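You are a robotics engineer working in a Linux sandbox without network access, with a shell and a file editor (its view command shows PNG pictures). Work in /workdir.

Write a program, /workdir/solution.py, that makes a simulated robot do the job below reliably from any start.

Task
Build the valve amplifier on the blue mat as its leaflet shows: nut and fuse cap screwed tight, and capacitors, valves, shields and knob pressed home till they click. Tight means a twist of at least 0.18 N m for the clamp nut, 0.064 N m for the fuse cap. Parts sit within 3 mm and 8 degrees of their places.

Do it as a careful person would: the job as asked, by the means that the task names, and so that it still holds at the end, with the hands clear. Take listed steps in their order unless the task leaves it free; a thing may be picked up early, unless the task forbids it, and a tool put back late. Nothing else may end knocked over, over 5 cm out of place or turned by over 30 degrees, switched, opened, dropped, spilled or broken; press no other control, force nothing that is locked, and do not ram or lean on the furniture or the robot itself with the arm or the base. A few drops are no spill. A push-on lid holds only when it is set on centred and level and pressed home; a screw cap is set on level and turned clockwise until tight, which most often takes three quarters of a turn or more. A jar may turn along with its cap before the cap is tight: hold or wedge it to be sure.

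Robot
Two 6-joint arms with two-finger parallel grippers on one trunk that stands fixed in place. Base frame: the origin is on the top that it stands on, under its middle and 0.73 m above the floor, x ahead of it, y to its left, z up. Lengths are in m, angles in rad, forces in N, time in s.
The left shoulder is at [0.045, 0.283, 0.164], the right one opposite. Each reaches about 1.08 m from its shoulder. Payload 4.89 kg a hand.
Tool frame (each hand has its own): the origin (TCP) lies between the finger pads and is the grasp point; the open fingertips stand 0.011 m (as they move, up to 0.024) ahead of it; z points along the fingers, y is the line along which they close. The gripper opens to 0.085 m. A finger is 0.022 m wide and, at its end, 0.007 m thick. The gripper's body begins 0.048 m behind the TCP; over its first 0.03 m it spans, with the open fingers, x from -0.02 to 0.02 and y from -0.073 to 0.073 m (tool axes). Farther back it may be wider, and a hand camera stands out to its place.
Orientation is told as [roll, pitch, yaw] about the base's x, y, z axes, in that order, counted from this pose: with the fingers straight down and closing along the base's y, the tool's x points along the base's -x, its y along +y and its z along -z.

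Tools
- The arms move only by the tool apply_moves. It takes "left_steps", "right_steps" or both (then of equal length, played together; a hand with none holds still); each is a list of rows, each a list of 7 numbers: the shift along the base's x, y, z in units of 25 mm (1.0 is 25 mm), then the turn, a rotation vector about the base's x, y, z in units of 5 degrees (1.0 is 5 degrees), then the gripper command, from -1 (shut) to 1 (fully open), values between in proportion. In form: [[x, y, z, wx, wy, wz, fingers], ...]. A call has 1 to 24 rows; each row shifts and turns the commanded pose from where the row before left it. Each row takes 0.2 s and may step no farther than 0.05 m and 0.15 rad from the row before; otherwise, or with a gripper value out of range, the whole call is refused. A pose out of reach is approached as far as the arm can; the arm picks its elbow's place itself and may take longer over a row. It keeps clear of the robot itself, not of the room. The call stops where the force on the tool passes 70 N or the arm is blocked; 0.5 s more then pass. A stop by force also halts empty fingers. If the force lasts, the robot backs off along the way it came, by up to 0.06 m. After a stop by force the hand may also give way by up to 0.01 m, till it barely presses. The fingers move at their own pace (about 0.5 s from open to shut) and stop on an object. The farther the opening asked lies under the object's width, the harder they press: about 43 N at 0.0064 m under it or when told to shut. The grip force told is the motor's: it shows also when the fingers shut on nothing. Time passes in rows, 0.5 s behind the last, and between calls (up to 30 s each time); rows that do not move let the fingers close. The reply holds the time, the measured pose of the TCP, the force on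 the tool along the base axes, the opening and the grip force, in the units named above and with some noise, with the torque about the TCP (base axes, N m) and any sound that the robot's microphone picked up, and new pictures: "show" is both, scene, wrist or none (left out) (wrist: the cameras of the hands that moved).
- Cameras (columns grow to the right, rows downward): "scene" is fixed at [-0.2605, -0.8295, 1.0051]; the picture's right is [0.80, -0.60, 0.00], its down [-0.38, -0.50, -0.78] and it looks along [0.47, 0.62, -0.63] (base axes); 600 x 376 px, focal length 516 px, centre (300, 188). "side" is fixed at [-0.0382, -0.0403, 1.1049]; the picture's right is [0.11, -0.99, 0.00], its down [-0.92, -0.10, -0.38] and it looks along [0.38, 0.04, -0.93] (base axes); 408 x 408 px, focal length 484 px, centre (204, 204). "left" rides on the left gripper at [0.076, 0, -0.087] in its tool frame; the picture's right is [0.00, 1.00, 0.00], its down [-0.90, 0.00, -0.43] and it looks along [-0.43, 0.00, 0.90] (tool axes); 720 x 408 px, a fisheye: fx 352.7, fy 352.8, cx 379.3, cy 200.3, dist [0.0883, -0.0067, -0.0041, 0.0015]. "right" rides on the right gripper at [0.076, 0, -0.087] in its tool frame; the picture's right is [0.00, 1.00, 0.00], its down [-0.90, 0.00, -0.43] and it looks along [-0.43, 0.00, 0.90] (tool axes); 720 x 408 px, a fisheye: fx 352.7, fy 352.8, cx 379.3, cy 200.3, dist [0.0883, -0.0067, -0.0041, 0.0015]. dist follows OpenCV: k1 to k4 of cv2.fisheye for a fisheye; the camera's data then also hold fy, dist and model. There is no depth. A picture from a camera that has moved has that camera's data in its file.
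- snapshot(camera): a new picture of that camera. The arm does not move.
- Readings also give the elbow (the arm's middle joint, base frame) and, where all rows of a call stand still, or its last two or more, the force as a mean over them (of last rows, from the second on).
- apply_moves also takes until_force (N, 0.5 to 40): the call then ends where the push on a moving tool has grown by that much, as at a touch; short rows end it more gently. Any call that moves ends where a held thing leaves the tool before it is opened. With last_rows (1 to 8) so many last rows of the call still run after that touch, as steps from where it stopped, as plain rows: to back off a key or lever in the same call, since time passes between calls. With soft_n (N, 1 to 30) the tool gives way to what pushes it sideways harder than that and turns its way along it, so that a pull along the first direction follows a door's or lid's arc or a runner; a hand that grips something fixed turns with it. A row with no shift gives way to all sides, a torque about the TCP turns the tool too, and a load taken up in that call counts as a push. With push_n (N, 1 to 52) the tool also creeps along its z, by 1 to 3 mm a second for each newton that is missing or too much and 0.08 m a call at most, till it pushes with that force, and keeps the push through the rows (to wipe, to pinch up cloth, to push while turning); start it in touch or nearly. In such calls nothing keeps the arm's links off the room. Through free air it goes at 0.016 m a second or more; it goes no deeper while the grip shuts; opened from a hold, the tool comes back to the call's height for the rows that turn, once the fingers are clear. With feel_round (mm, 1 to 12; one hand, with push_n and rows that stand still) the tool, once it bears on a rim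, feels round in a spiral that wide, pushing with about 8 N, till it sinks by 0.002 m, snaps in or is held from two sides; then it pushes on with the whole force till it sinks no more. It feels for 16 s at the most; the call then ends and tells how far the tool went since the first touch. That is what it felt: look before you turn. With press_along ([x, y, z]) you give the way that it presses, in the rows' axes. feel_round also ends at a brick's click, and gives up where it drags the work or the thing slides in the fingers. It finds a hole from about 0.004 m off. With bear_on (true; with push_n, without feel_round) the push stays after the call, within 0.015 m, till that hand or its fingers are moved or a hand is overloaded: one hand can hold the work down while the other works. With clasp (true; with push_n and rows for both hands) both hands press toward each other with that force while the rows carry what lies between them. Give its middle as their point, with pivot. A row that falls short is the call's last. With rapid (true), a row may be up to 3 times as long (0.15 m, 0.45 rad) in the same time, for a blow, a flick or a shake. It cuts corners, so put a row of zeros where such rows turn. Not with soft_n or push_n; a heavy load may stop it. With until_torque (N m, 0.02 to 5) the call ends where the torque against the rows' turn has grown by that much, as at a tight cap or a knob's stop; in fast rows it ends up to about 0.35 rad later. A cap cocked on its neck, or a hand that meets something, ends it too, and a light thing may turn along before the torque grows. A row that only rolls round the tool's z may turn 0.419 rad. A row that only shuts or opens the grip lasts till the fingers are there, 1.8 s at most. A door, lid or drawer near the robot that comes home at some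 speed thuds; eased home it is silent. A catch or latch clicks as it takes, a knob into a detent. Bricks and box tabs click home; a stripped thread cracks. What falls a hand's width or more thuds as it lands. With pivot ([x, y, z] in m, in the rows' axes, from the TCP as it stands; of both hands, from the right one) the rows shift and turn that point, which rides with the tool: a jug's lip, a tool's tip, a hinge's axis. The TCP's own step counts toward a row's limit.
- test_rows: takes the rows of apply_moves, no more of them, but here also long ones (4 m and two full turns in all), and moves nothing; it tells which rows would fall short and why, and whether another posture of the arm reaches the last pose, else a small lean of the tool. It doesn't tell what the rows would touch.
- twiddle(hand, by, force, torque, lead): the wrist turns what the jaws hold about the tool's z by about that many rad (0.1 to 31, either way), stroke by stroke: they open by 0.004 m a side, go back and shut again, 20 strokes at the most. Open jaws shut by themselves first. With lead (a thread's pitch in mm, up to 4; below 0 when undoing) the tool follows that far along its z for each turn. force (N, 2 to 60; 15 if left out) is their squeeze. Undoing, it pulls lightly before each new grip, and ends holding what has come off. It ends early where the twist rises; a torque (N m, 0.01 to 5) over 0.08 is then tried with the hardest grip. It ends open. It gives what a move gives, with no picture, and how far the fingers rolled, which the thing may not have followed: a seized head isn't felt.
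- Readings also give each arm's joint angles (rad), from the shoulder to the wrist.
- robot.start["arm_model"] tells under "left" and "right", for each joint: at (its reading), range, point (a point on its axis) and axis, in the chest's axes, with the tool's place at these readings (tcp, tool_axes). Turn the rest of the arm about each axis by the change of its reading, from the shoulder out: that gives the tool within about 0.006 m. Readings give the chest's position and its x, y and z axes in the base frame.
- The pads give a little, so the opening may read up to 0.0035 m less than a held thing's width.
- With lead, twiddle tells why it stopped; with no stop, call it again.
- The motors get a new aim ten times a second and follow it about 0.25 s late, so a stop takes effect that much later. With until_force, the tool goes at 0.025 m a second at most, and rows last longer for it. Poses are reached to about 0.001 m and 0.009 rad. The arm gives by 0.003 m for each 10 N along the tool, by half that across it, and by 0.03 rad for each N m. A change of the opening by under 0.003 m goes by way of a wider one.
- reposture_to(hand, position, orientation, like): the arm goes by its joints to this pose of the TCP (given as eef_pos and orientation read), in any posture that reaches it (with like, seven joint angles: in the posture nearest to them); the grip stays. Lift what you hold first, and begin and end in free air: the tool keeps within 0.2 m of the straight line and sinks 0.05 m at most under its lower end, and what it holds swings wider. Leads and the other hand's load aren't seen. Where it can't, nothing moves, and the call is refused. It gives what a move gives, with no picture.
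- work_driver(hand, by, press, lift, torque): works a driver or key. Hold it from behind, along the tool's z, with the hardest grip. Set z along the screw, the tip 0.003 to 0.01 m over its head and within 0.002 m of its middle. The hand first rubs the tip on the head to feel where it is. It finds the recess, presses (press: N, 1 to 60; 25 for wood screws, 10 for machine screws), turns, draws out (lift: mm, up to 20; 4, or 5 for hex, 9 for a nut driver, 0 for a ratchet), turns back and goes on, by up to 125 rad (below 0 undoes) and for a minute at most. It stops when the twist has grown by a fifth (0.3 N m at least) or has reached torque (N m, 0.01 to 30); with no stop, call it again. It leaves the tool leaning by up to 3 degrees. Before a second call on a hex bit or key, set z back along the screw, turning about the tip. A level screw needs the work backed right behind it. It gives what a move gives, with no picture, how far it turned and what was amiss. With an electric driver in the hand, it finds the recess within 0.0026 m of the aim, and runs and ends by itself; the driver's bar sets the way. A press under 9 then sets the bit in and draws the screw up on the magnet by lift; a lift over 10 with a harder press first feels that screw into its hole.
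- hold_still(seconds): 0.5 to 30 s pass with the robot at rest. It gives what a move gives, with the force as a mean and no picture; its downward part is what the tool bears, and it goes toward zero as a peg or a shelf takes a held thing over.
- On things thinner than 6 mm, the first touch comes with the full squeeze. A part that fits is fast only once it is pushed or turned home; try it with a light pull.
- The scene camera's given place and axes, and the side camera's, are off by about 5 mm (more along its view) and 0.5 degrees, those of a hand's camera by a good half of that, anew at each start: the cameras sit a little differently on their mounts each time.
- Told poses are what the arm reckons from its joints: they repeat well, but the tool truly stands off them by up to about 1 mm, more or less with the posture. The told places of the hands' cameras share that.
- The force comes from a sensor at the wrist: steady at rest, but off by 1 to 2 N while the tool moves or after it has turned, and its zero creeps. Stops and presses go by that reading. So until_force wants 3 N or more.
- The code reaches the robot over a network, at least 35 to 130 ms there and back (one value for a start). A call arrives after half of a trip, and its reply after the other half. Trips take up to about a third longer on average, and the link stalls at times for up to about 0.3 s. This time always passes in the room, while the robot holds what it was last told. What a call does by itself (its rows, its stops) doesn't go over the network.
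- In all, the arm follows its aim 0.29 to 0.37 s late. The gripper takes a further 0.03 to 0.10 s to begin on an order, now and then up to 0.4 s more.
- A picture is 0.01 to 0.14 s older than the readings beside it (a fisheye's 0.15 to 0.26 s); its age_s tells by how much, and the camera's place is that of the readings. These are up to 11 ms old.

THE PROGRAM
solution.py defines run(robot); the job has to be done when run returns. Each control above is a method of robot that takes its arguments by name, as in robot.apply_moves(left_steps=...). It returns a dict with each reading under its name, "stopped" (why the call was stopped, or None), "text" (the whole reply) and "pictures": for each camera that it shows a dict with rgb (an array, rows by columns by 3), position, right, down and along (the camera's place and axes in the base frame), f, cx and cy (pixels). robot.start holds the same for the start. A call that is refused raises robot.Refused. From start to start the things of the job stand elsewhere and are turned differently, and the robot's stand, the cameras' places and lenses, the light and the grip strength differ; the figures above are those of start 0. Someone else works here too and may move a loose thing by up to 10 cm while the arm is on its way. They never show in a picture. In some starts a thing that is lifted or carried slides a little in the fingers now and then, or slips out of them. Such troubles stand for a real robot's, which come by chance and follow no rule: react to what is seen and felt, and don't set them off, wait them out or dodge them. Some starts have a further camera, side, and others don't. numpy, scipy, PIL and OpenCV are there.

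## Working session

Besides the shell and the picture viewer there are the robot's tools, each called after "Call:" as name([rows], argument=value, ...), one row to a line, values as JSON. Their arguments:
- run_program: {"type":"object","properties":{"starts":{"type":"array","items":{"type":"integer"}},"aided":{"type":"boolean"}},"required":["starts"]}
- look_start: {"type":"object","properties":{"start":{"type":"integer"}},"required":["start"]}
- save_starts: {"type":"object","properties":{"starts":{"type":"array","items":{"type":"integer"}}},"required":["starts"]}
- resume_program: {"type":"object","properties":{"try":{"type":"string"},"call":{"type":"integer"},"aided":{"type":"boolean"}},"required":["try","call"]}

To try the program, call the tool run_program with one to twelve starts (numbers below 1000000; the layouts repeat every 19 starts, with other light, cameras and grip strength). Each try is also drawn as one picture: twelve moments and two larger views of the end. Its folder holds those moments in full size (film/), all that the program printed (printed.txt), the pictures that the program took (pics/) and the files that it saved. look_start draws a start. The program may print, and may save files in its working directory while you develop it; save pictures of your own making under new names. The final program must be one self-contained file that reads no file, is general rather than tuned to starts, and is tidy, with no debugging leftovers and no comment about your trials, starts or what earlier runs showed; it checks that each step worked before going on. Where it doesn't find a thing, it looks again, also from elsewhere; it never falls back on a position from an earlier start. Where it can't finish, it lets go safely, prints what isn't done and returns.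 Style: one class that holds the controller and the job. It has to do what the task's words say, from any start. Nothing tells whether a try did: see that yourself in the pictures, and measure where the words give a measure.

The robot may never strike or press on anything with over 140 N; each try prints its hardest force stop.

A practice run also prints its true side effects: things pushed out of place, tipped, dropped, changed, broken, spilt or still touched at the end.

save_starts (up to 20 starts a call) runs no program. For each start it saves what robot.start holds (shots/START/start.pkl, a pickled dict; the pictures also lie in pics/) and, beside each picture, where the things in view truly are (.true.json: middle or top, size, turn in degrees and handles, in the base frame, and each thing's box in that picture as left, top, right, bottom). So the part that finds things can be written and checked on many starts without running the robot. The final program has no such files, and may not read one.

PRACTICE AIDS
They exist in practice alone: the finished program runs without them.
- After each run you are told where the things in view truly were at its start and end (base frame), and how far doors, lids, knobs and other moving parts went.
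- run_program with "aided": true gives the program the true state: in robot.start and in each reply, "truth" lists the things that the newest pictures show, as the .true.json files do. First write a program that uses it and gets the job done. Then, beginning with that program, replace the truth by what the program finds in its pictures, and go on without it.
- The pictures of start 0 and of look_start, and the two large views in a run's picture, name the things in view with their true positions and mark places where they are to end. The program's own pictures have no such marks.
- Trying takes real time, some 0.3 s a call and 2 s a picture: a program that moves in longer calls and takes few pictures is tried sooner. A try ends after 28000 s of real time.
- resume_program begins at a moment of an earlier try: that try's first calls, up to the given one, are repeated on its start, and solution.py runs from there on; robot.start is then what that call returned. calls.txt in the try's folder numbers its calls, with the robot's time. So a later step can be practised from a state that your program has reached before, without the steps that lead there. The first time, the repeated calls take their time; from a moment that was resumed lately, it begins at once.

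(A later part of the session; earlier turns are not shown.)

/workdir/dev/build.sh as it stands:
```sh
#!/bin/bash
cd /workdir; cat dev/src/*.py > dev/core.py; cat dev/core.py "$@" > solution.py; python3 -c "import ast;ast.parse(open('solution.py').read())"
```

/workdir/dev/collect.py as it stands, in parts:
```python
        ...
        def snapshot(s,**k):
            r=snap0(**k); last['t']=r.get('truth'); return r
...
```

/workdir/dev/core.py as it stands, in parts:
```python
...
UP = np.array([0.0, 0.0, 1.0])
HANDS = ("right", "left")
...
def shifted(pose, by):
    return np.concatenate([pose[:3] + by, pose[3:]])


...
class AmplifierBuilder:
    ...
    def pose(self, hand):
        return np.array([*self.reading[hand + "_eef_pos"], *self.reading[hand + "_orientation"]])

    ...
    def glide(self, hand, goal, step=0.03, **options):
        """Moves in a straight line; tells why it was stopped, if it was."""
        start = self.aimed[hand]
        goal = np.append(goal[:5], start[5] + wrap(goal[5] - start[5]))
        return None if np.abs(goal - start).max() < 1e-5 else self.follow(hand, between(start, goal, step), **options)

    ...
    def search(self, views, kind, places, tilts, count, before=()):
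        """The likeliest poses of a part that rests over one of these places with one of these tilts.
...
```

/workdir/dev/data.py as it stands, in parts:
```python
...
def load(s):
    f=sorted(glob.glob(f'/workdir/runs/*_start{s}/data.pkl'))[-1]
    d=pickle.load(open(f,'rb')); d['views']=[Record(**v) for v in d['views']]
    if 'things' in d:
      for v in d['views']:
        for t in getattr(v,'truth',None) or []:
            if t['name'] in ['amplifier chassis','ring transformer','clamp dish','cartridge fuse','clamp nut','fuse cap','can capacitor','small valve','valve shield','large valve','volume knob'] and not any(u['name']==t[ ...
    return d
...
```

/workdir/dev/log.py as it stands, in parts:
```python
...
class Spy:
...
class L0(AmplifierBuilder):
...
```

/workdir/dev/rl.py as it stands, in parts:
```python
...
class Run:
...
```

Call:
run_program(starts=[99,110,98,107,113,105,104,102], aided=true)

```text
start 99: the program ran to its end; ended at 1484 s after 596 calls; force stops 0; side effects: none; picture: runs/024_start99/film.png
truly, at the start (base frame, m): amplifier chassis middle [0.241, -0.005, 0.046], turned -90.0 degrees; ring transformer middle [0.392, 0.337, 0.014], turned 125.0 degrees; clamp dish middle [0.22, 0.325, 0.005], turned -138.0 degrees; cartridge fuse middle [0.381, -0.115, 0.022], turned -90.0 degrees; clamp nut middle [0.163, 0.175, 0.012], turned 3.0 degrees; fuse cap middle [0.328, -0.092, 0.013], turned -161.0 degrees; can capacitor middle [0.141, -0.214, 0.022], turned -163.0 degrees; can capacitor middle [0.114, -0.035, 0.021], turned -119.0 degrees; small valve middle [0.09, 0.074, 0.026], turned 158.0 degrees; small valve middle [0.429, -0.162, 0.028], turned -95.0 degrees; valve shield middle [0.319,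 -0.183, 0.024], turned -42.0 degrees; valve shield middle [0.221, -0.231, 0.024], turned -16.0 degrees; large valve middle [0.331, -0.041, 0.016], turned -24.0 degrees; large valve middle [0.102, -0.116, 0.037], turned -30.0 degrees; volume knob middle [0.359, 0.193, 0.011], turned 17.0 degrees; keypad leaflet middle [0.58, -0.57, 0.133], turned -90.0 degrees
truly, at the end (base frame, m): amplifier chassis middle [0.24, -0.006, 0.046], turned -90.0 degrees; ring transformer middle [0.269, -0.018, 0.061], turned 122.0 degrees; clamp dish middle [0.27, -0.017, 0.079], turned -157.0 degrees; clamp nut middle [0.27, -0.018, 0.088], turned -96.0 degrees; fuse cap middle [0.275, -0.106, 0.07], turned 49.0 degrees; can capacitor middle [0.278, 0.056, 0.068], turned 175.0 degrees; can capacitor middle [0.278, 0.104, 0.068], turned 115.0 degrees; small valve middle [0.207, 0.044, 0.073], turned 134.0 degrees; small valve middle [0.207, -0.056, 0.073], turned -70.0 degrees; valve shield middle [0.207, 0.044, 0.069], turned -44.0 degrees; valve shield middle [0.207, -0.056, 0.069], turned 35.0 degrees; large valve middle [0.207, -0.112, 0.084], turned -55.0 degrees; large valve middle [0.207, 0.1, 0.084], turned -36.0 degrees; volume knob middle [0.2, -0.006, 0.059], turned 70.0 degrees
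The amplifier is built.
cpu 198

start 110: the program ran to its end; ended at 1336 s after 557 calls; force stops 0; side effects: none; picture: runs/024_start110/film.png
truly, at the start (base frame, m): amplifier chassis middle [0.204, -0.062, 0.045], turned 87.0 degrees; ring transformer middle [0.348, 0.222, 0.016], turned 166.0 degrees; clamp dish middle [0.114, 0.207, 0.005], turned 102.0 degrees; cartridge fuse middle [0.431, -0.165, 0.022], turned -90.0 degrees; clamp nut middle [0.259, 0.138, 0.012], turned -52.0 degrees; fuse cap middle [0.149, -0.287, 0.013], turned -159.0 degrees; can capacitor middle [0.361, 0.027, 0.023], turned 74.0 degrees; can capacitor middle [0.334, -0.121, 0.023], turned -58.0 degrees; small valve middle [0.453, -0.269, 0.028], turned -122.0 degrees; small valve middle [0.47, 0.175, 0.028], turned 77.0 degrees; valve shield middle [0.402, -0.222, 0.024], turned -177.0 degrees; valve shield middle [0.348, -0.183, 0.024], turned -103.0 degrees; large valve middle [0.41, 0.264, 0.014], turned -171.0 degrees; large valve middle [0.225, 0.196, 0.039], turned 166.0 degrees; volume knob middle [0.343, -0.298, 0.011], turned 56.0 degrees; amplifier leaflet middle [0.618, -0.041, 0.133], turned -90.0 degrees
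truly, at the end (base frame, m): amplifier chassis middle [0.202, -0.062, 0.045], turned 87.0 degrees; ring transformer middle [0.172, -0.048, 0.06], turned 83.0 degrees; clamp dish middle [0.171, -0.049, 0.078], turned 15.0 degrees; clamp nut middle [0.172, -0.048, 0.086], turned -174.0 degrees; fuse cap middle [0.171, 0.04, 0.068], turned -161.0 degrees; can capacitor middle [0.161, -0.122, 0.066], turned 100.0 degrees; can capacitor middle [0.158, -0.17, 0.066], turned -76.0 degrees; small valve middle [0.232, -0.113, 0.072], turned 169.0 degrees; small valve middle [0.237, -0.013, 0.072], turned 44.0 degrees; valve shield middle [0.232, -0.113, 0.069], turned 154.0 degrees; valve shield middle [0.237, -0.013, 0.069], turned -156.0 degrees; large valve middle [0.239, 0.043, 0.084], turned 101.0 degrees; large valve middle [0.229, -0.169, 0.084], turned 148.0 degrees; volume knob middle [0.242, -0.064, 0.059], turned 158.0 degrees
The amplifier is built.
cpu 140

start 98: the program ran to its end; ended at 1341 s after 531 calls; force stops 0; side effects: none; picture: runs/024_start98/film.png
truly, at the start (base frame, m): amplifier chassis middle [0.225, 0.035, 0.045], turned 172.0 degrees; ring transformer middle [0.297, 0.269, 0.014], turned 35.0 degrees; clamp dish middle [0.211, 0.224, 0.006], turned 175.0 degrees; cartridge fuse middle [0.431, -0.165, 0.022], turned -90.0 degrees; clamp nut middle [0.14, 0.185, 0.01], turned 122.0 degrees; fuse cap middle [0.375, -0.212, 0.015], turned -137.0 degrees; can capacitor middle [0.236, -0.097, 0.023], turned 78.0 degrees; can capacitor middle [0.413, -0.35, 0.023], turned 115.0 degrees; small valve middle [0.397, 0.156, 0.028], turned 46.0 degrees; small valve middle [0.291, 0.154, 0.028], turned 9.0 degrees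; valve shield middle [0.351, -0.28, 0.024], turned 46.0 degrees; valve shield middle [0.18, -0.376, 0.022], turned -75.0 degrees; large valve middle [0.347, -0.118, 0.039], turned 143.0 degrees; large valve middle [0.257, -0.184, 0.039], turned 167.0 degrees; volume knob middle [0.289, -0.104, 0.011], turned 171.0 degrees; amplifier leaflet middle [0.63, -0.037, 0.133], turned -87.0 degrees
truly, at the end (base frame, m): amplifier chassis middle [0.224, 0.033, 0.045], turned 172.0 degrees; ring transformer middle [0.207, 0.005, 0.06], turned 2.0 degrees; clamp dish middle [0.207, 0.005, 0.078], turned 106.0 degrees; clamp nut middle [0.207, 0.005, 0.087], turned 64.0 degrees; fuse cap middle [0.12, 0.012, 0.068], turned 38.0 degrees; can capacitor middle [0.327, -0.02, 0.068], turned 72.0 degrees; can capacitor middle [0.28, -0.013, 0.068], turned 151.0 degrees; small valve middle [0.178, 0.072, 0.071], turned 48.0 degrees; small valve middle [0.277, 0.059, 0.072], turned -14.0 degrees; valve shield middle [0.277, 0.059, 0.069], turned 89.0 degrees; valve shield middle [0.178, 0.072, 0.068], turned 69.0 degrees; large valve middle [0.333, 0.051, 0.084], turned 150.0 degrees; large valve middle [0.123, 0.08, 0.082], turned 176.0 degrees; volume knob middle [0.229, 0.073, 0.058], turned 153.0 degrees
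The amplifier is built.
cpu 101

start 107: the program ran to its end; ended at 1067 s after 423 calls; force stops 0; side effects: none; picture: runs/024_start107/film.png
truly, at the start (base frame, m): amplifier chassis middle [0.291, -0.055, 0.046], turned -90.0 degrees; ring transformer middle [0.279, 0.156, 0.016], turned 179.0 degrees; clamp dish middle [0.088, -0.046, 0.005], turned 95.0 degrees; cartridge fuse middle [0.431, -0.165, 0.022], turned -90.0 degrees; clamp nut middle [0.415, 0.136, 0.012], turned -44.0 degrees; fuse cap middle [0.48, -0.109, 0.015], turned 35.0 degrees; can capacitor middle [0.149, 0.032, 0.021], turned 167.0 degrees; can capacitor middle [0.323, -0.269, 0.023], turned -1.0 degrees; small valve middle [0.477, 0.133, 0.028], turned -35.0 degrees; small valve middle [0.396, 0.004, 0.028], turned 1.0 degrees; valve shield middle [0.099, -0.126, 0.022], turned -108.0 degrees; valve shield middle [0.371, -0.238, 0.024], turned -15.0 degrees; large valve middle [0.49, 0.082, 0.039], turned -153.0 degrees; large valve middle [0.348, 0.135, 0.039], turned 103.0 degrees; volume knob middle [0.476, 0.013, 0.011], turned -146.0 degrees; key switch middle [0.471, -0.39, 0.011], turned -90.0 degrees
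truly, at the end (base frame, m): amplifier chassis middle [0.29, -0.055, 0.046], turned -90.0 degrees; ring transformer middle [0.32, -0.067, 0.061], turned 80.0 degrees; clamp dish middle [0.32, -0.067, 0.079], turned 129.0 degrees; cartridge fuse middle [0.325, -0.156, 0.063], turned -100.0 degrees; clamp nut middle [0.32, -0.067, 0.088], turned -93.0 degrees; fuse cap middle [0.325, -0.155, 0.07], turned 5.0 degrees; can capacitor middle [0.328, 0.007, 0.068], turned 156.0 degrees; can capacitor middle [0.328, 0.055, 0.068], turned 29.0 degrees; small valve middle [0.257, -0.105, 0.073], turned -81.0 degrees; small valve middle [0.257, -0.005, 0.073], turned 56.0 degrees; valve shield middle [0.257, -0.005, 0.069], turned -118.0 degrees; valve shield middle [0.257, -0.105, 0.069], turned -39.0 degrees; large valve middle [0.257, -0.161, 0.084], turned -143.0 degrees; large valve middle [0.257, 0.051, 0.084], turned 106.0 degrees; volume knob middle [0.25, -0.055, 0.059], turned -35.0 degrees
The amplifier is built.
cpu 68

start 113: the program ran to its end; ended at 1275 s after 535 calls; force stops 0; side effects: none; picture: runs/024_start113/film.png
truly, at the start (base frame, m): amplifier chassis middle [0.291, 0.045, 0.046], turned -90.0 degrees; ring transformer middle [0.113, 0.046, 0.014], turned -21.0 degrees; clamp dish middle [0.359, 0.311, 0.007], turned 73.0 degrees; cartridge fuse middle [0.431, -0.065, 0.022], turned -90.0 degrees; clamp nut middle [0.49, 0.243, 0.012], turned 49.0 degrees; fuse cap middle [0.486, -0.208, 0.015], turned -105.0 degrees; can capacitor middle [0.328, -0.241, 0.023], turned -135.0 degrees; can capacitor middle [0.065, -0.165, 0.021], turned 91.0 degrees; small valve middle [0.37, 0.397, 0.026], turned 147.0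 degrees; small valve middle [0.424, 0.273, 0.028], turned -68.0 degrees; valve shield middle [0.07, -0.076, 0.022], turned 50.0 degrees; valve shield middle [0.344, -0.138, 0.024], turned -153.0 degrees; large valve middle [0.417, -0.152, 0.039], turned 65.0 degrees; large valve middle [0.127, -0.048, 0.037], turned -16.0 degrees; volume knob middle [0.387, 0.037, 0.011], turned 79.0 degrees; key switch middle [0.471, -0.29, 0.011], turned -90.0 degrees
truly, at the end (base frame, m): amplifier chassis middle [0.291, 0.045, 0.046], turned -90.0 degrees; ring transformer middle [0.321, 0.032, 0.061], turned -32.0 degrees; clamp dish middle [0.321, 0.033, 0.079], turned 12.0 degrees; cartridge fuse middle [0.326, -0.056, 0.063], turned -91.0 degrees; clamp nut middle [0.321, 0.033, 0.088], turned -26.0 degrees; fuse cap middle [0.326, -0.055, 0.07], turned -154.0 degrees; can capacitor middle [0.329, 0.107, 0.068], turned -166.0 degrees; can capacitor middle [0.329, 0.155, 0.068], turned 127.0 degrees; small valve middle [0.258, -0.005, 0.073], turned 32.0 degrees; small valve middle [0.258, 0.095, 0.073], turned -72.0 degrees; valve shield middle [0.258, -0.005, 0.069], turned 59.0 degrees; valve shield middle [0.258, 0.095, 0.069], turned -127.0 degrees; large valve middle [0.258, 0.151, 0.084], turned 93.0 degrees; large valve middle [0.258, -0.061, 0.084], turned 27.0 degrees; volume knob middle [0.251, 0.045, 0.059], turned -177.0 degrees
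The amplifier is built.
cpu 88

start 105: the program ran to its end; ended at 1587 s after 659 calls; force stops 0; side effects: none; picture: runs/024_start105/film.png
truly, at the start (base frame, m): amplifier chassis middle [0.3, -0.079, 0.046], turned -88.0 degrees; ring transformer middle [0.106, -0.039, 0.014], turned -144.0 degrees; clamp dish middle [0.477, 0.262, 0.005], turned -176.0 degrees; cartridge fuse middle [0.431, -0.165, 0.022], turned -90.0 degrees; clamp nut middle [0.383, 0.12, 0.012], turned 141.0 degrees; fuse cap middle [0.427, -0.346, 0.015], turned -41.0 degrees; can capacitor middle [0.468, -0.203, 0.023], turned 15.0 degrees; can capacitor middle [0.354, -0.278, 0.023], turned 96.0 degrees; small valve middle [0.442, 0.189, 0.028], turned -165.0 degrees; small valve middle [0.386, -0.103, 0.026], turned 52.0 degrees; valve shield middle [0.411, -0.226, 0.024], turned 4.0 degrees; valve shield middle [0.19, -0.141, 0.023], turned -75.0 degrees; large valve middle [0.248, 0.157, 0.039], turned 101.0 degrees; large valve middle [0.448, -0.288, 0.039], turned -86.0 degrees; volume knob middle [0.481, -0.021, 0.011], turned -86.0 degrees; key switch middle [0.471, -0.39, 0.011], turned -90.0 degrees
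truly, at the end (base frame, m): amplifier chassis middle [0.298, -0.08, 0.046], turned -89.0 degrees; ring transformer middle [0.328, -0.091, 0.061], turned -111.0 degrees; clamp dish middle [0.328, -0.09, 0.079], turned -164.0 degrees; clamp nut middle [0.329, -0.091, 0.088], turned 39.0 degrees; fuse cap middle [0.335, -0.179, 0.07], turned -71.0 degrees; can capacitor middle [0.335, -0.017, 0.068], turned 82.0 degrees; can capacitor middle [0.334, 0.031, 0.068], turned -163.0 degrees; small valve middle [0.264, -0.031, 0.073], turned -164.0 degrees; small valve middle [0.266, -0.131, 0.073], turned -15.0 degrees; valve shield middle [0.264, -0.031, 0.069], turned 118.0 degrees; valve shield middle [0.266, -0.131, 0.069], turned -37.0 degrees; large valve middle [0.263, 0.025, 0.084], turned 87.0 degrees; large valve middle [0.268, -0.187, 0.084], turned -38.0 degrees; volume knob middle [0.258, -0.081, 0.059], turned 42.0 degrees
The amplifier is built.
cpu 233

start 104: the program ran to its end; ended at 1425 s after 608 calls; force stops 0; side effects: none; picture: runs/024_start104/film.png
truly, at the start (base frame, m): amplifier chassis middle [0.241, -0.005, 0.046], turned -90.0 degrees; ring transformer middle [0.094, 0.258, 0.014], turned 137.0 degrees; clamp dish middle [0.283, 0.21, 0.007], turned -54.0 degrees; cartridge fuse middle [0.381, -0.115, 0.022], turned -90.0 degrees; clamp nut middle [0.337, 0.111, 0.012], turned 107.0 degrees; fuse cap middle [0.469, -0.303, 0.015], turned 132.0 degrees; can capacitor middle [0.274, -0.193, 0.023], turned -40.0 degrees; can capacitor middle [0.086, -0.007, 0.021], turned -18.0 degrees; small valve middle [0.163, -0.207, 0.028], turned -112.0 degrees; small valve middle [0.212, -0.318, 0.012], turned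 178.0 degrees; valve shield middle [0.16, -0.292, 0.023], turned 159.0 degrees; valve shield middle [0.139, -0.019, 0.023], turned 88.0 degrees; large valve middle [0.374, -0.172, 0.039], turned 178.0 degrees; large valve middle [0.363, 0.308, 0.037], turned -43.0 degrees; volume knob middle [0.429, -0.23, 0.011], turned 74.0 degrees; keypad leaflet middle [0.58, -0.57, 0.133], turned -90.0 degrees
truly, at the end (base frame, m): amplifier chassis middle [0.24, -0.005, 0.046], turned -90.0 degrees; ring transformer middle [0.27, -0.017, 0.061], turned 95.0 degrees; clamp dish middle [0.271, -0.016, 0.079], turned -60.0 degrees; clamp nut middle [0.27, -0.017, 0.088], turned 53.0 degrees; fuse cap middle [0.275, -0.105, 0.07], turned 173.0 degrees; can capacitor middle [0.278, 0.105, 0.068], turned -21.0 degrees; can capacitor middle [0.278, 0.057, 0.068], turned 33.0 degrees; small valve middle [0.207, 0.045, 0.073], turned -130.0 degrees; small valve middle [0.207, -0.055, 0.073], turned -142.0 degrees; valve shield middle [0.207, -0.055, 0.069], turned 167.0 degrees; valve shield middle [0.207, 0.045, 0.069], turned 33.0 degrees; large valve middle [0.207, 0.101, 0.084], turned 171.0 degrees; large valve middle [0.207, -0.111, 0.084], turned -105.0 degrees; volume knob middle [0.2, -0.005, 0.059], turned 61.0 degrees
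The amplifier is built.
cpu 131

start 102: the program ran to its end; ended at 1251 s after 518 calls; force stops 0; side effects: none; picture: runs/024_start102/film.png
truly, at the start (base frame, m): amplifier chassis middle [0.241, -0.005, 0.046], turned -90.0 degrees; ring transformer middle [0.154, 0.329, 0.014], turned 20.0 degrees; clamp dish middle [0.291, 0.187, 0.007], turned -21.0 degrees; cartridge fuse middle [0.381, -0.115, 0.022], turned -90.0 degrees; clamp nut middle [0.386, 0.182, 0.012], turned 12.0 degrees; fuse cap middle [0.041, -0.066, 0.013], turned 155.0 degrees; can capacitor middle [0.302, -0.242, 0.023], turned 77.0 degrees; can capacitor middle [0.231, -0.203, 0.023], turned 147.0 degrees; small valve middle [0.334, -0.276, 0.012], turned -18.0 degrees; small valve middle [0.408, -0.219, 0.028], turned 105.0 degrees; valve shield middle [-0.014, -0.108, 0.022], turned 130.0 degrees; valve shield middle [0.292, -0.183, 0.024], turned 113.0 degrees; large valve middle [0.191, 0.226, 0.039], turned 169.0 degrees; large valve middle [0.099, 0.028, 0.037], turned 89.0 degrees; volume knob middle [0.341, -0.031, 0.011], turned -2.0 degrees; key switch middle [0.421, -0.34, 0.011], turned -90.0 degrees
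truly, at the end (base frame, m): amplifier chassis middle [0.241, -0.005, 0.046], turned -90.0 degrees; ring transformer middle [0.271, -0.017, 0.061], turned -79.0 degrees; clamp dish middle [0.271, -0.017, 0.079], turned -31.0 degrees; clamp nut middle [0.271, -0.017, 0.088], turned -41.0 degrees; fuse cap middle [0.276, -0.105, 0.07], turned 170.0 degrees; can capacitor middle [0.279, 0.057, 0.068], turned 159.0 degrees; can capacitor middle [0.279, 0.105, 0.068], turned 174.0 degrees; small valve middle [0.208, -0.055, 0.073], turned 130.0 degrees; small valve middle [0.208, 0.045, 0.073], turned 151.0 degrees; valve shield middle [0.208, 0.045, 0.069], turned 106.0 degrees; valve shield middle [0.208, -0.055, 0.069], turned 92.0 degrees; large valve middle [0.208, -0.111, 0.084], turned 149.0 degrees; large valve middle [0.208, 0.101, 0.084], turned 113.0 degrees; volume knob middle [0.201, -0.005, 0.059], turned 104.0 degrees
The amplifier is built.
cpu 113
```

```bash
cd /workdir; for d in runs/024*; do echo "== $d snaps $(grep -c "HEARD.*snap" $d/log.txt)"; grep -E "FAIL|MISFIT|GONE|pop|thud|CRASH|examine|PRESSED|left the|NOTRAVEL|drift|crack" $d/log.txt | cut -c1-190; done
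```

```text
== runs/024_start102 snaps 9
72 156   examine v 19 3 small valve [474.5 -50.2   6.8] 42 s0.26 -> [476.6 -51.4   6.8] s0.11 err [ 85.4 170.3  -2.1] tilt 42/0
82 180   examine v 22 3 small valve [ 223.9 -392.    12.4] 90 s0.35 -> [ 224.5 -392.9   12.2] s0.17 err [ -84.  -116.5    0.2] tilt 90/90
93 204   examine v 25 3 small valve [ 326.5 -301.9   12.3] 90 s0.24 -> [ 326.4 -300.2   12.4] s0.47 err [0.  0.2 0.4] tilt 90/90
107 239 NOTRAVEL left [0.33, 0.13, 0.64, 0.0, 0.0, -2.07] [0.44, 0.29, 0.64, 0.0, 0.0, -1.57]
486 1188 NOTRAVEL left [0.33, 0.13, 0.64, 0.0, 0.0, -2.07] [0.44, 0.29, 0.64, 0.0, 0.0, -1.57]
== runs/024_start104 snaps 10
72 151   examine v 19 3 small valve [ 212.4 -312.9   11.2] 82 s0.31 -> [ 212.6 -289.5    8.6] s0.15 err [15.9 22.7 16.1] tilt 40/91
82 174   examine v 22 3 small valve [ 212.9 -290.5   12.2] 90 s0.39 -> [ 213.7 -291.4   12.1] s0.33 err [0.1 1.1 0.1] tilt 90/91
93 201   examine v 25 3 small valve [ 224.2 -394.    12.3] 90 s0.32 -> [ 245.3 -391.3    8.7] s0.14 err [ 41.  -58.8  16.2] tilt 40/91
103 222   examine v 28 3 small valve [379.9 334.7   6.6] 40 s0.20 -> [378.6 337.6   6.6] s0.04 err [199.3 543.3  -1.9] tilt 40/0
113 247   examine v 31 3 small valve [ 186.9 -262.1    8.6] 40 s0.17 -> [ 215.2 -290.1    8.6] s0.16 err [-12.7  24.1  16.1] tilt 40/91
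120 263   examine v 34 2 small valve [ 190.9 -400.1    8.6] 40 s0.27 -> [ 198.7 -382.4   11.5] s0.23 err [ -4.4 -49.   17.7] tilt 44/91
131 290   examine v 36 3 small valve [ 242.7 -391.2    8.6] 40 s0.23 -> [ 265.  -392.8    2. ] s0.18 err [ 53.  -74.8  15.5] tilt 0/91
137 302   examine v 39 2 small valve [ 190.6 -345.9    8.6] 40 s0.22 -> [ 188.5 -344.9    8.6] s0.16 err [-20.5 -10.8  16.2] tilt 40/91
151 334 NOTRAVEL left [0.16, 0.03, 0.64, 0.0, 0.0, -2.57] [0.44, 0.29, 0.64, 0.0, 0.0, -1.57]
433 1095 NOTRAVEL right [0.16, -0.03, 0.64, 0.0, -0.0, 2.57] [0.44, -0.29, 0.64, 0.0, 0.0, 1.57]
494 1212     push_n=14 feel_round=3 -> SANK  togo 0.4 off [-0.6 -1. ] F [-0.4 -2.1 -0.8] w27.2 HEARD pop, snap
503 1226   PRESSED ('small valve', -50, -33, 0) snap True
516 1252 NOTRAVEL right [0.16, -0.03, 0.64, -0.0, 0.0, 2.57] [0.44, -0.29, 0.64, 0.0, 0.0, 1.57]
== runs/024_start105 snaps 9
72 156   examine v 19 3 small valve [ 402.2 -101.1    8.1] 40 s0.45 -> [402.1 -99.9   7.6] s0.41 err [-0.1  0.7  1.1] tilt 40/40
332 889   locate v [50, 51] GONE 
333 890   PICKFAIL w35.1 g0
391 1031   examine v 66 3 small valve [346.7 127.8  12.2] 90 s0.22 -> [347.  128.2  12.4] s0.38 err [-0.2 -0.   0.4] tilt 90/91
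401 1052   examine v 69 3 small valve [366.2   5.7  57.3] 90 s0.14 -> [366.8   8.2  57.4] s0.09 err [ 76.5  35.8 -15.6] tilt 90/0
412 1078   examine v 72 3 small valve [ 310.8 -446.5    2. ] 0 s0.22 -> [ 294.5 -446.2    8.7] s0.15 err [  45.7 -417.5  -44.8] tilt 40/0
422 1098   examine v 75 3 small valve [ 262.8 -127.4   49.1] 12 s0.11 -> [ 265.1 -126.7   44.8] s0.21 err [  2.2 -99.6  -3.1] tilt 10/0
433 1122   examine v 78 3 small valve [356.4  -0.8  98.5] 160 s0.10 -> [357.8  -0.4  98.5] s0.11 err [84.5 27.8  1.5] tilt 160/0
445 1153   examine v 81 3 small valve [ 257.6 -447.3   53. ] 180 s0.28 -> [ 238.4 -439.2    8.6] s0.14 err [ -19.3 -422.9  -44.9] tilt 40/0
454 1170   examine v 84 3 small valve [264.2 -14.3  47. ] 0 s0.17 -> [264.5 -13.8  47. ] s0.05 err [-0.5 17.2 -0.5] tilt 0/0
465 1196   examine v 87 3 small valve [ 258.3 -396.6   53. ] 180 s0.24 -> [ 235.7 -386.9    8.7] s0.13 err [ -14.7 -363.2  -44.8] tilt 40/0
565 1408   MISFIT ('shield', -50, -33, 0)
== runs/024_start107 snaps 9
== runs/024_start110 snaps 9
73 154   examine v 19 3 large valve [414.8 228.3  15. ] 91 s0.52 -> [414.7 228.5  15. ] s0.51 err [-0.5  1.1  1.1] tilt 90/91
127 264 NOTRAVEL left [0.33, 0.13, 0.64, 0.0, -0.0, -2.07] [0.44, 0.29, 0.64, 0.0, 0.0, -1.57]
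150 307   PICKFAIL w40.8 g0
== runs/024_start113 snaps 10
360 934     push_n=14 feel_round=3 -> SANK  togo -21.8 off [ 1.  -0.8] F [-0.3 -0.3  0.6] w27.6 HEARD pop, snap
369 951   PRESSED ('small valve', -50, -33, 0) snap True
382 977   PICKFAIL w41.6 g0
449 1116 NOTRAVEL left [0.33, 0.13, 0.64, -0.0, 0.0, -2.07] [0.44, 0.29, 0.64, 0.0, 0.0, -1.57]
== runs/024_start98 snaps 9
95 199   PICKFAIL w60.1 g0
176 376 NOTRAVEL left [0.33, 0.13, 0.64, 0.0, -0.0, -2.07] [0.44, 0.29, 0.64, 0.0, 0.0, -1.57]
== runs/024_start99 snaps 9
72 152   examine v 19 3 fuse cap [ 332.1 -103.8   12.5] 90 s0.59 -> [ 332.  -103.1   12.5] s0.47 err [-0.4  0.6 -0.5] tilt 90/90
81 197   examine v 22 3 large valve [344.9  -8.3  16.5] 90 s0.41 -> [344.7  -8.5  16.7] s0.41 err [-1.4 -1.3  0.7] tilt 90/91
156 379 NOTRAVEL left [0.33, 0.13, 0.64, -0.0, 0.0, -2.07] [0.44, 0.29, 0.64, 0.0, 0.0, -1.57]
228 669   PICKFAIL w38.8 g0
422 1139   PICKFAIL w42.0 g0
```

View /workdir/runs/024_start98/film.png

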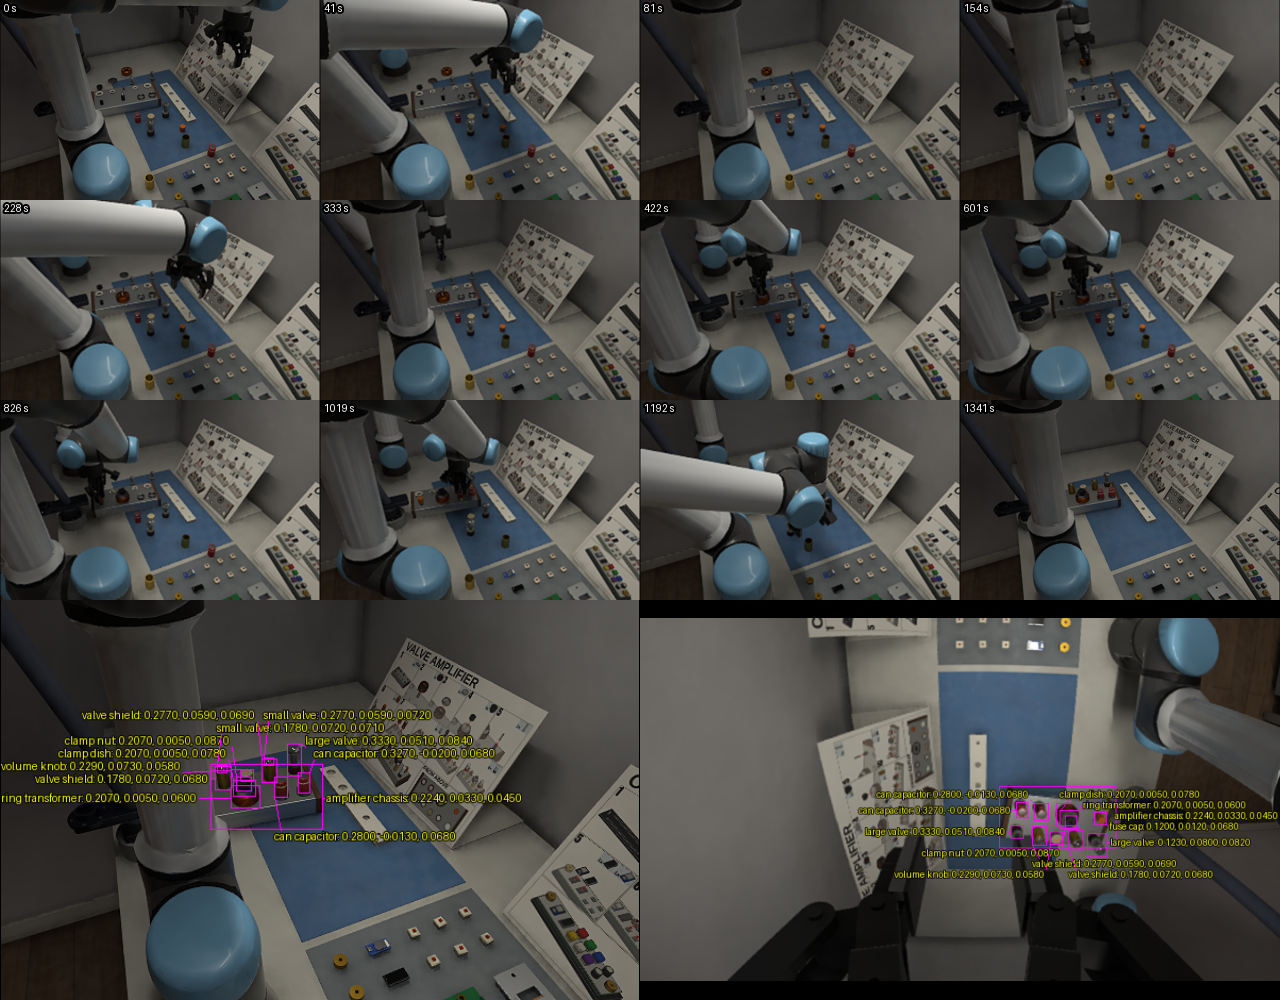

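```bash
cd /workdir/runs; p(){ awk -v a=$2 -v b=$3 '$1>=a && $1<=b' 024_start$1/log.txt | cut -c1-200; echo; }; p 113 340 392; p 104 478 504; p 105 296 335; p 105 550 580; for s in 110:150 98:95 99:228 99:422; do grep -B2 -E "^${s#*:} .*PICKFAIL" 024_start${s%:*}/log.txt | cut -c1-170; done
```

```text
341 890   INSTALLED ('small valve', 50, -33, 0)
341 890 PICK shield [ 343.9 -138.2    2.2] left direct (x0.0 z45.6 a0.0) risk 0.4
348 902   locate v [50, 51] moved [ 0.3 -0.1  0.2] 0deg s0.72 err [ 0.2 -0.3  0.4] tilt 0/0 
353 911   picked w27.6 g21
356 915   chassis v 52 True moved [ 0.1 -0.2] s0.60 err [ 0.1 -0.3] hold err [ 0.6 -0.4  0.7] tilt 0/0
360 934     push_n=14 feel_round=3 -> SANK  togo -21.8 off [ 1.  -0.8] F [-0.3 -0.3  0.6] w27.6 HEARD pop, snap
362 938   INSTALLED ('shield', -50, -33, 0)
366 947     until_force=12 -> FORCE  at [258.   94.5 121.9] F [0.1 0.6 1.5] w0.0 HEARD snap
369 951   PRESSED ('small valve', -50, -33, 0) snap True
369 951 PICK shield [ 68.4 -76.6   0. ] left DETOUR (x-0.8 z45.2 a10.0) risk 0.5
376 966   locate v [53, 54] moved [ 1.5 -0.2  0.5] 0deg s0.76 err [-0.  -0.7  0.5] tilt 0/0 
382 977   PICKFAIL w41.6 g0

482 1185   locate v [78, 79] moved [0.1 1.6 0.4] 0deg s0.68 err [ 0.1 -0.4  0.4] tilt 0/0 
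487 1194   picked w27.2 g21
490 1197   chassis v 80 True moved [-0.2 -0.3] s0.55 err [0.3 0. ] hold err [ 0.1 -0.   0.7] tilt 0/0
494 1212     push_n=14 feel_round=3 -> SANK  togo 0.4 off [-0.6 -1. ] F [-0.4 -2.1 -0.8] w27.2 HEARD pop, snap
496 1215   INSTALLED ('shield', -50, -33, 0)
500 1223     until_force=12 -> FORCE  at [208.7  45.4 121.8] F [-0.4 -0.6  1.4] w0.0 HEARD snap
503 1226   PRESSED ('small valve', -50, -33, 0) snap True
503 1226 PICK shield [ 160.8 -294.7    2.1] left DETOUR (x0.0 z55.6 a0.0) risk 0.6

297 823   picked w19.9 g40
301 828   chassis v 47 True moved [ 0.2 -0.1] s0.60 err [0.1 1. ] hold err [ 0.2  0.3 -0. ] tilt 0/0
304 835     push_n=14 feel_round=3 -> SANK  togo -0.0 off [ 0.3 -0.5] F [-0.3  0.   0.5] w19.9 HEARD snap
306 838   INSTALLED ('small valve', -50, -33, 0)
306 838 PICK small valve [402.1 -99.9   7.6] right DETOUR (x-11.9 z39.4 a40.0) risk 0.5
313 852   locate v [48, 49] moved [ 2.9  0.7 -0.8] 6deg s0.56 err [3.7 1.3 5.6] tilt 35/53 
318 862   picked w19.9 g39
322 873     until_force=3 -> FORCE  at [365.  135.5  42.7] F [ 0.4 -0.3  0.8] w19.9 
325 878   setdown [350. 130.   2.] [0. 0. 1.]
325 878 PICK small valve [350. 130.   2.] right direct (x0.0 z45.0 a0.0) risk 0.4
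332 889   locate v [50, 51] GONE 
333 890   PICKFAIL w35.1 g0

551 1374   locate v [99, 100] moved [ 0.6  0.8 -0.1] 0deg s0.62 err [ 0.6  0.7 -0.1] tilt 0/0 
556 1384   picked w26.9 g40
559 1387   chassis v 101 True moved [-0.5  0.6] s0.49 err [-0.4  1.2] hold err [0.4 0.6 0.1] tilt 0/1
563 1403     push_n=14 feel_round=3 -> SANK  togo 0.3 off [0.3 0.3] F [-1.3  0.5  0.1] w26.9 
564 1406     until_force=19 -> FORCE  togo 0.3 off [0.3 0.6] F [-0.4  0.1  0.8] w26.9 
565 1408   MISFIT ('shield', -50, -33, 0)
569 1412   chassis v 102 True moved [ 0.1 -0.3] s0.61 err [-0.4  0.9] hold err [ 0.8  0.8 -0.6] tilt 0/0
573 1424     push_n=14 feel_round=3 -> SANK  togo -0.2 off [ 0.6 -0.5] F [0.4 0.1 0.8] w26.9 HEARD snap
575 1427   INSTALLED ('shield', 50, -33, 0)
575 1427 PICK shield [ 411.  -225.3    2.1] right direct (x0.0 z45.6 a0.0) risk 0.5

137 284 PICK nut [258.1 138.4   2.2] right direct (x0.0 z33.1 a0.0) risk 0.4
144 297   locate v [30, 31] moved [-0.  -0.2  0.3] 0deg s0.60 err [-0.9  0.2  0.5] tilt 0/0 
150 307   PICKFAIL w40.8 g0
82 175 PICK dish [211.4 224.1   2. ] left DETOUR (x-1.0 z24.3 a10.0) risk 0.5
89 189   locate v [22, 23] moved [ 0.3 -0.1  0.2] 0deg s0.70 err [0.6 0.3 0.7] tilt 5/4 
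95 199   PICKFAIL w60.1 g0
220 649 PICK fuse cap [ 332.  -103.1   12.5] right DETOUR (x8.0 z18.6 a180.0) risk 1.3
227 667   locate v [39, 40] moved [-8.8 24.   2.6] 175deg s0.68 err [-0.7  1.1  1.1] tilt 95/90 
228 669   PICKFAIL w38.8 g0
409 1114 PICK shield [ 319.  -183.4    2.1] right direct (x0.0 z45.6 a0.0) risk 0.4
416 1128   locate v [62, 63] moved [-0.4  0.3  0.1] 0deg s0.72 err [-0.4 -0.2  0.1] tilt 0/0 
422 1139   PICKFAIL w42.0 g0
```

```bash
cd /workdir/dev; cat tc.py; python3 tc.py 110 145 150; python3 tc.py 98 90 95;  python3 tc.py 99 417 422; python3 tc.py 113 377 382; python3 tc.py 113 356 362;  python3 tc.py 104 490 496; grep -c pop ../runs/02[024]*/log.txt | grep -v ":0"
```

```text
from rl import *
np.set_printoptions(precision=1)
R=Run(sys.argv[1]); a,z=int(sys.argv[2]),int(sys.argv[3]); names=sys.argv[4:]
for c in R.d['trace'][a-1:z]:
    x=c['r']; h=c['hand']
    if h+'_eef_pos' not in x or c['name']=='hold_still' and 0: print(c['n'],c['name']); continue
    p=np.array(x[h+'_eef_pos']); T=[t for t in x.get('truth') or [] if TRUE.get(t['name']) in names]
    T=sorted(T,key=lambda t:np.linalg.norm(p-t['centre']))[:len(names)]
    print(c['n'],c['name'][:5],h[0],c['args'] or '',p*1e3,np.degrees(x[h+'_orientation']),'F',np.array(x[h+'_wrist_force']),'w%.1f'%(1e3*x[h+'_gripper_width']),(x['stopped'] or '')[:60],x.get('heard') or '',[(np.array(t['centre'])*1e3).round(1).tolist()+[t['tilt']] for t in T],[x[k][:60] for k in x if 'reach' in k] or '')
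145 apply r  [257.8 137.9  60.5] [ 0.   0.1 85.4] F [ 0.2 -0.1  0. ] w41.1   [] 
146 apply r {'until_force': 4} [257.8 138.   36.1] [ 0.   0.  85.4] F [-0.1 -0.5 -0.3] w41.1   [] 
147 apply r  [257.8 138.   36. ] [ 0.   0.  85.4] F [ 0.2 -0.4 -0.3] w0.0   [] 
148 apply r  [257.8 138.   36. ] [ 0.   0.  85.4] F [0.  0.  0.1] w40.8   [] 
149 apply r  [257.8 138.   84.9] [ 0.   0.1 85.4] F [-0.4 -0.3 -0.3] w40.8   [] 
150 apply r  [257.6 138.3 133.8] [-0.1  0.  85.4] F [ 0.1 -0.6 -0.3] w40.8   [] 
90 apply l  [217.2 227.4  47.9] [-5. 10.  2.] F [ 0.5  0.  -0.1] w60.5   [] 
91 apply l {'until_force': 4} [214.5 225.2  26.7] [-5. 10.  2.] F [-0.6 -0.1  1.1] w60.5   [] 
92 apply l  [214.7 225.1  27.1] [-5.1 10.   2. ] F [-1.6 -1.2  3.7] w0.0   [] 
93 apply l  [214.6 225.5  26. ] [-5.2  9.9  2. ] F [-0.7 -0.1 -0.2] w60.1   [] 
94 apply l  [222.4 230.2  72.5] [-5.2  9.9  2. ] F [-0.5 -0.2 -0.3] w60.1   [] 
95 apply l  [222.5 230.1 125.7] [-5.2  9.8  2.1] F [-0.4 -0.3 -0.1] w60.1   [] 
417 apply r  [ 318.3 -182.7   83. ] [  0.1   0.  -29.1] F [ 0.  -0.1  0.8] w41.6   [] 
418 apply r {'until_force': 4} [ 318.4 -182.8   47.6] [  0.1   0.  -29.1] F [ 0.1 -0.1  0.1] w41.6   [] 
419 apply r  [ 318.4 -182.8   47.6] [  0.1   0.  -29.1] F [0.1 0.  0.1] w0.0   [] 
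420 apply r  [ 318.4 -182.8   47.6] [  0.1   0.  -29.1] F [0.2 0.  0.1] w42.0   [] 
421 apply r  [ 317.8 -182.8  108.5] [  0.2   0.  -29.1] F [ 0.1  0.2 -0.7] w42.0   [] 
422 apply r  [ 318.2 -182.5  145.8] [  0.2  -0.1 -29.1] F [-0.2 -0.5 -0.6] w42.0   [] 
377 apply l  [ 67.9 -89.7  81.4] [ -0.1  10.1 -98.8] F [-0.1  0.2  0. ] w41.6   [] 
378 apply l {'until_force': 4} [ 69.1 -83.3  44.7] [ -0.1  10.1 -98.8] F [-0.3  0.   0.3] w41.6   [] 
379 apply l  [ 69.1 -83.4  44.7] [ -0.1  10.1 -98.8] F [-0.4  0.  -0.3] w0.0   [] 
380 apply l  [ 69.1 -83.4  44.7] [ -0.1  10.1 -98.8] F [-0.2  0.4 -0.1] w41.6   [] 
381 apply l  [ 66.6 -94.4 106.5] [ -0.1  10.1 -98.8] F [ 0.4  0.1 -0.6] w41.6   [] 
382 apply l  [ 66.5 -94.1 144.9] [ -0.1  10.  -98.8] F [-0.2  0.3 -0.9] w41.6   [] 
356 snapshot
357 apply l  [258.1  94.1 165.6] [ -0.1  -0.1 -35.5] F [ 0.1 -1.   0.3] w27.6   [] 
358 apply l {'until_force': 3} [258.4  94.1 117.4] [ -0.1  -0.1 -35.5] F [-0.1 -0.3 -0.1] w27.6   [] 
359 apply l {'until_force': 3} [258.1  94.1 101.9] [ -0.1  -0.1 -35.5] F [ 0.3  0.7 -0.1] w27.6   [] 
360 apply l {'push_n': 14, 'feel_round': 3} [259.6  93.6  70.9] [  0.1   0.3 -35.1] F [-0.3 -0.3  0.6] w27.6 stopped in row 2 (left hand): it sank and bears again, or is pop, snap [] 
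361 apply l  [259.6  93.6  70.9] [  0.1   0.3 -35.1] F [ 0.  -0.1 -0.5] w37.7   [] 
362 apply l  [258.9  94.1 152.5] [  0.1   0.3 -35.1] F [ 0.2 -0.1 -1. ] w37.7   [] 
490 snapshot
491 apply l  [208.3  45.2 164.6] [ -0.1  -0.2 -50.1] F [-1.6  0.3  1.3] w27.2   [] 
492 apply l {'until_force': 3} [208.4  44.5 117. ] [ -0.1  -0.2 -50.1] F [0.  0.  0.1] w27.2   [] 
493 apply l {'until_force': 3} [208.6  44.7 101. ] [ -0.1  -0.2 -50.1] F [-0.2 -0.2  0.1] w27.2   [] 
494 apply l {'push_n': 14, 'feel_round': 3} [208.3  44.6  92.3] [ -0.5  -0.2 -50. ] F [-0.4 -2.1 -0.8] w27.2 stopped in row 2 (left hand): it sank and bears again, or is pop, snap [] 
495 apply l  [208.4  45.7  92.2] [ -0.5  -0.2 -50. ] F [ 0.3 -0.4 -0.6] w38.4   [] 
496 apply l  [208.3  45.9 174. ] [ -0.5  -0.2 -50. ] F [ 0.   0.3 -0.9] w38.4   [] 
../runs/020_start57/log.txt:1
../runs/020_start60/log.txt:1
../runs/020_start75/log.txt:1
../runs/024_start104/log.txt:1
../runs/024_start113/log.txt:1
```

```bash
cd /workdir/dev; cat > u6.py <<'EOF'
from rl import *
import re
np.set_printoptions(precision=1)
from collections import defaultdict
D=defaultdict(list)
for d in sorted(glob.glob('/workdir/runs/'+sys.argv[1]+'*')):
    if not os.path.exists(d+'/log.pkl'): continue
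    R=Run(os.path.basename(d)); T=R.d.get('trace'); name=None
    if not T: continue
    for l in open(d+'/log.txt'):
        m=re.match(r'\d+ \d+ PICK ([a-z ]+) \[',l)
        if m: name=m.group(1)
        m=re.search(r'picked w\S+ g(\d+)',l)
        if m: g=m.group(1)
        if 'push_n=14' in l:
            n=int(l.split()[0]); dt=T[n-1]['r']['clock']-T[n-2]['r']['clock']
            tg=re.search(r'togo (\S+)',l)
            D[name].append('%s:g%s/%.0fs/%s%s%s'%(d.split('start')[1],g,dt,tg and tg.group(1),'P'*('pop' in l),'' if 'snap' in l else 'X'))
for k,v in D.items(): print(k,' '.join(v))
EOF
python3 u6.py '02[24]'; grep -B3 -A3 pop ../runs/020_*/log.txt | grep -E "push_n|until" | cut -c18-200
```

```text
capacitor 62:g36/3s/-0.0 62:g36/2s/4.2 64:g33/2s/-0.0 64:g33/3s/-0.1 66:g44/2s/-0.1 66:g44/3s/-0.3 67:g42/2s/7.9 67:g42/3s/0.1 70:g29/2s/0.2 70:g28/3s/0.1 74:g35/2s/2.6 74:g36/3s/0.3 102:g45/2s/0.1 102:g44/3s/0.1 104:g22/2s/-0.1 104:g22/3s/-0.0 105:g40/3s/0.1 105:g40/3s/-0.3 107:g43/4s/0.4 107:g43/3s/-0.1 110:g34/3s/-0.3 110:g34/4s/-0.4 113:g20/2s/0.2 113:g21/2s/0.3 98:g27/3s/-0.2 98:g27/2s/-0.3 99:g32/4s/-0.3 99:g32/3s/-0.2
small valve 62:g36/2s/0.3 62:g36/2s/0.2 64:g33/2s/0.2 64:g32/2s/0.2 66:g44/2s/0.3 66:g44/2s/0.4 67:g42/3s/-0.1 67:g42/2s/1.5 70:g29/3s/0.4 70:g29/3s/0.3 74:g36/3s/0.3 74:g36/3s/0.3 102:g45/3s/0.1 102:g45/3s/0.4 104:g21/2s/0.5 104:g22/2s/0.5 105:g40/2s/-0.0 105:g40/3s/0.4 107:g43/2s/0.2 107:g43/3s/0.1 110:g34/2s/-0.5 110:g34/3s/0.4 113:g20/3s/0.5 113:g21/3s/4.7 98:g27/3s/0.0 98:g27/2s/0.2 99:g33/3s/0.3 99:g33/3s/0.4
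shield 62:g36/8s/-0.3X 62:g36/3s/-1.8 62:g36/2s/0.2 64:g33/7s/0.7X 64:g33/2s/0.2 64:g33/2s/0.2 66:g43/2s/0.4 66:g44/2s/0.4 67:g42/2s/0.1 67:g42/2s/-2.1 70:g29/2s/0.3 70:g29/3s/0.4 74:g36/7s/0.4X 74:g36/3s/-2.4 74:g36/2s/0.3 102:g45/3s/0.3 102:g45/2s/0.4 104:g21/6s/0.4P 104:g22/2s/0.4 105:g40/7s/0.3X 105:g40/2s/-0.2 105:g40/3s/-0.5 107:g43/3s/-3.2 107:g43/2s/-0.2 110:g34/3s/-0.6 110:g34/2s/-0.5 113:g21/10s/-21.8P 113:g20/2s/-1.8 98:g27/2s/0.2 98:g27/2s/-0.0 99:g33/2s/0.8 99:g33/2s/0.1
large valve 62:g37/2s/2.4 62:g35/2s/7.0 64:g33/2s/4.3 64:g33/2s/0.3 66:g44/2s/2.4 66:g44/3s/0.4 67:g42/2s/0.4 67:g41/2s/2.1 70:g29/2s/0.6 70:g29/17s/9.1X 74:g36/2s/2.5 74:g36/2s/0.7 102:g44/2s/-0.1 102:g45/2s/0.5 104:g22/3s/1.3 104:g21/3s/0.4 105:g39/2s/0.4 105:g40/2s/0.6 107:g43/2s/2.2 107:g43/3s/-0.1 110:g34/2s/0.8 110:g33/2s/0.4 113:g21/2s/2.1 113:g21/2s/1.4 98:g27/2s/2.0 98:g27/2s/2.3 99:g33/2s/2.0 99:g33/2s/2.2
knob 62:g36/3s/-0.4 64:g33/3s/-0.3 66:g44/4s/0.4 67:g42/3s/-0.9 70:g29/4s/-0.7 74:g35/4s/0.1 102:g44/3s/0.1 104:g21/3s/0.0 105:g40/5s/-0.8 107:g43/5s/-0.5 110:g34/3s/-0.3 113:g21/4s/-0.6 98:g26/3s/0.3 99:g33/3s/-0.0
57/log.txt:414 1221     until_force=3 ->   togo 17.6 off [-3.6  1.2] F [ 0.9 -0.6 -0.7] w27.6 HEARD pop
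57/log.txt-415 1223     until_force=3 -> FORCE  togo 12.1 off [-2.8  0.5] F [1.3 0.4 0.5] w27.6 
57/log.txt-416 1227     push_n=14 feel_round=3 -> SANK  togo 0.1 off [-0.4  0.2] F [1.3 0.2 0.7] w27.1 HEARD snap
60/log.txt:446 1287     until_force=3 ->   togo 14.8 off [-0.7 -0.2] F [-0.2 -0.1 -0.6] w27.6 HEARD pop
60/log.txt-448 1291     push_n=14 feel_round=3 -> SANK  togo -2.0 off [-1.   2.1] F [0.3 0.2 0.8] w27.6 HEARD snap
75/log.txt:355 1048     push_n=14 feel_round=3 -> SANK  togo 0.2 off [ 0.3 -0.2] F [0.6 0.2 1.7] w26.7 HEARD pop, snap
```

```bash
cd /workdir/dev; cat e6.py | head -30; cat > e7.py <<'EOF'


def run(robot):
    import glob
    d=pickle.load(open(sorted(glob.glob('/workdir/runs/024_start104/log.pkl'))[0],'rb'))
    robot.start['arm_model']=d['start']['arm_model']
    b=L0(Spy(robot)); h=min(HANDS,key=lambda h:b.pose(h)[2]); b.asked[h]=0.0
    def show(tag):
        r=robot.snapshot(camera=h); T=[t for t in r.get('truth') or [] if t['name'] in('valve shield','small valve') and np.linalg.norm((b.pose(h)[:3]-t['centre'])[:2])<0.01]
        print(tag,b.pose(h)[:3]*1e3,np.array(b.reading[h+'_wrist_force']),b.heard,[(t['name'][:5],np.array(t['centre'])*1e3,t['tilt']) for t in T]); b.heard=''
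    show('start')
    for f in (3,6,10,14,19):
        st=b.glide(h,shifted(b.aimed[h],-0.014*UP),0.0006,until_force=f); heard=b.heard; show('f%d %s'%(f,bool(st)))
        if 'snap' in heard: break
EOF
cd ..; dev/build.sh dev/log.py dev/e7.py
```

```text
import pickle
def run(robot):
    b=AmplifierBuilder(robot); h='right'
    top=np.array([0.2565,-0.005,0.098]); b.set_opening(h,0.0)
    p=pose_with(fingertip(0)*UP,top,b.aimed[h][5]); b.glide(h,shifted(p,0.008*UP)); 
    for f in (6,6,6):
        print(b.glide(h,shifted(p,-0.01*UP),0.0008,until_force=f),b.heard,b.reading[h+'_wrist_force'],(b.pose(h)-p)[:3])
    b.glide(h,shifted(p,0.1*UP)); b.set_opening(h,0.042)
    rng=np.random.default_rng(0); out=[]
    for it in range(500):
        base=b.arm_base(h); 
        a=rng.uniform(-1.0,2.0); r=rng.uniform(.09,.3); goal=np.array([*(base+r*heading(a))[:2],rng.uniform(.03,.25),rng.normal(0,.15),rng.normal(0,.35),0]); 
        goal[5]=rng.uniform(-2,5)
        P=between(b.aimed[h],goal,0.02,0.1); P=P[np.linspace(0,len(P)-1,min(len(P),25)).astype(int)]
        r=robot.test_rows(right_steps=b.rows(h,P)); out.append((P,{k:v for k,v in r.items() if k not in('truth','pictures')}))
        if it<3: print(out[-1][1])
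    pickle.dump((out,{k:v for k,v in b.reading.items() if k!='pictures'}),open('probe.pkl','wb'))
```

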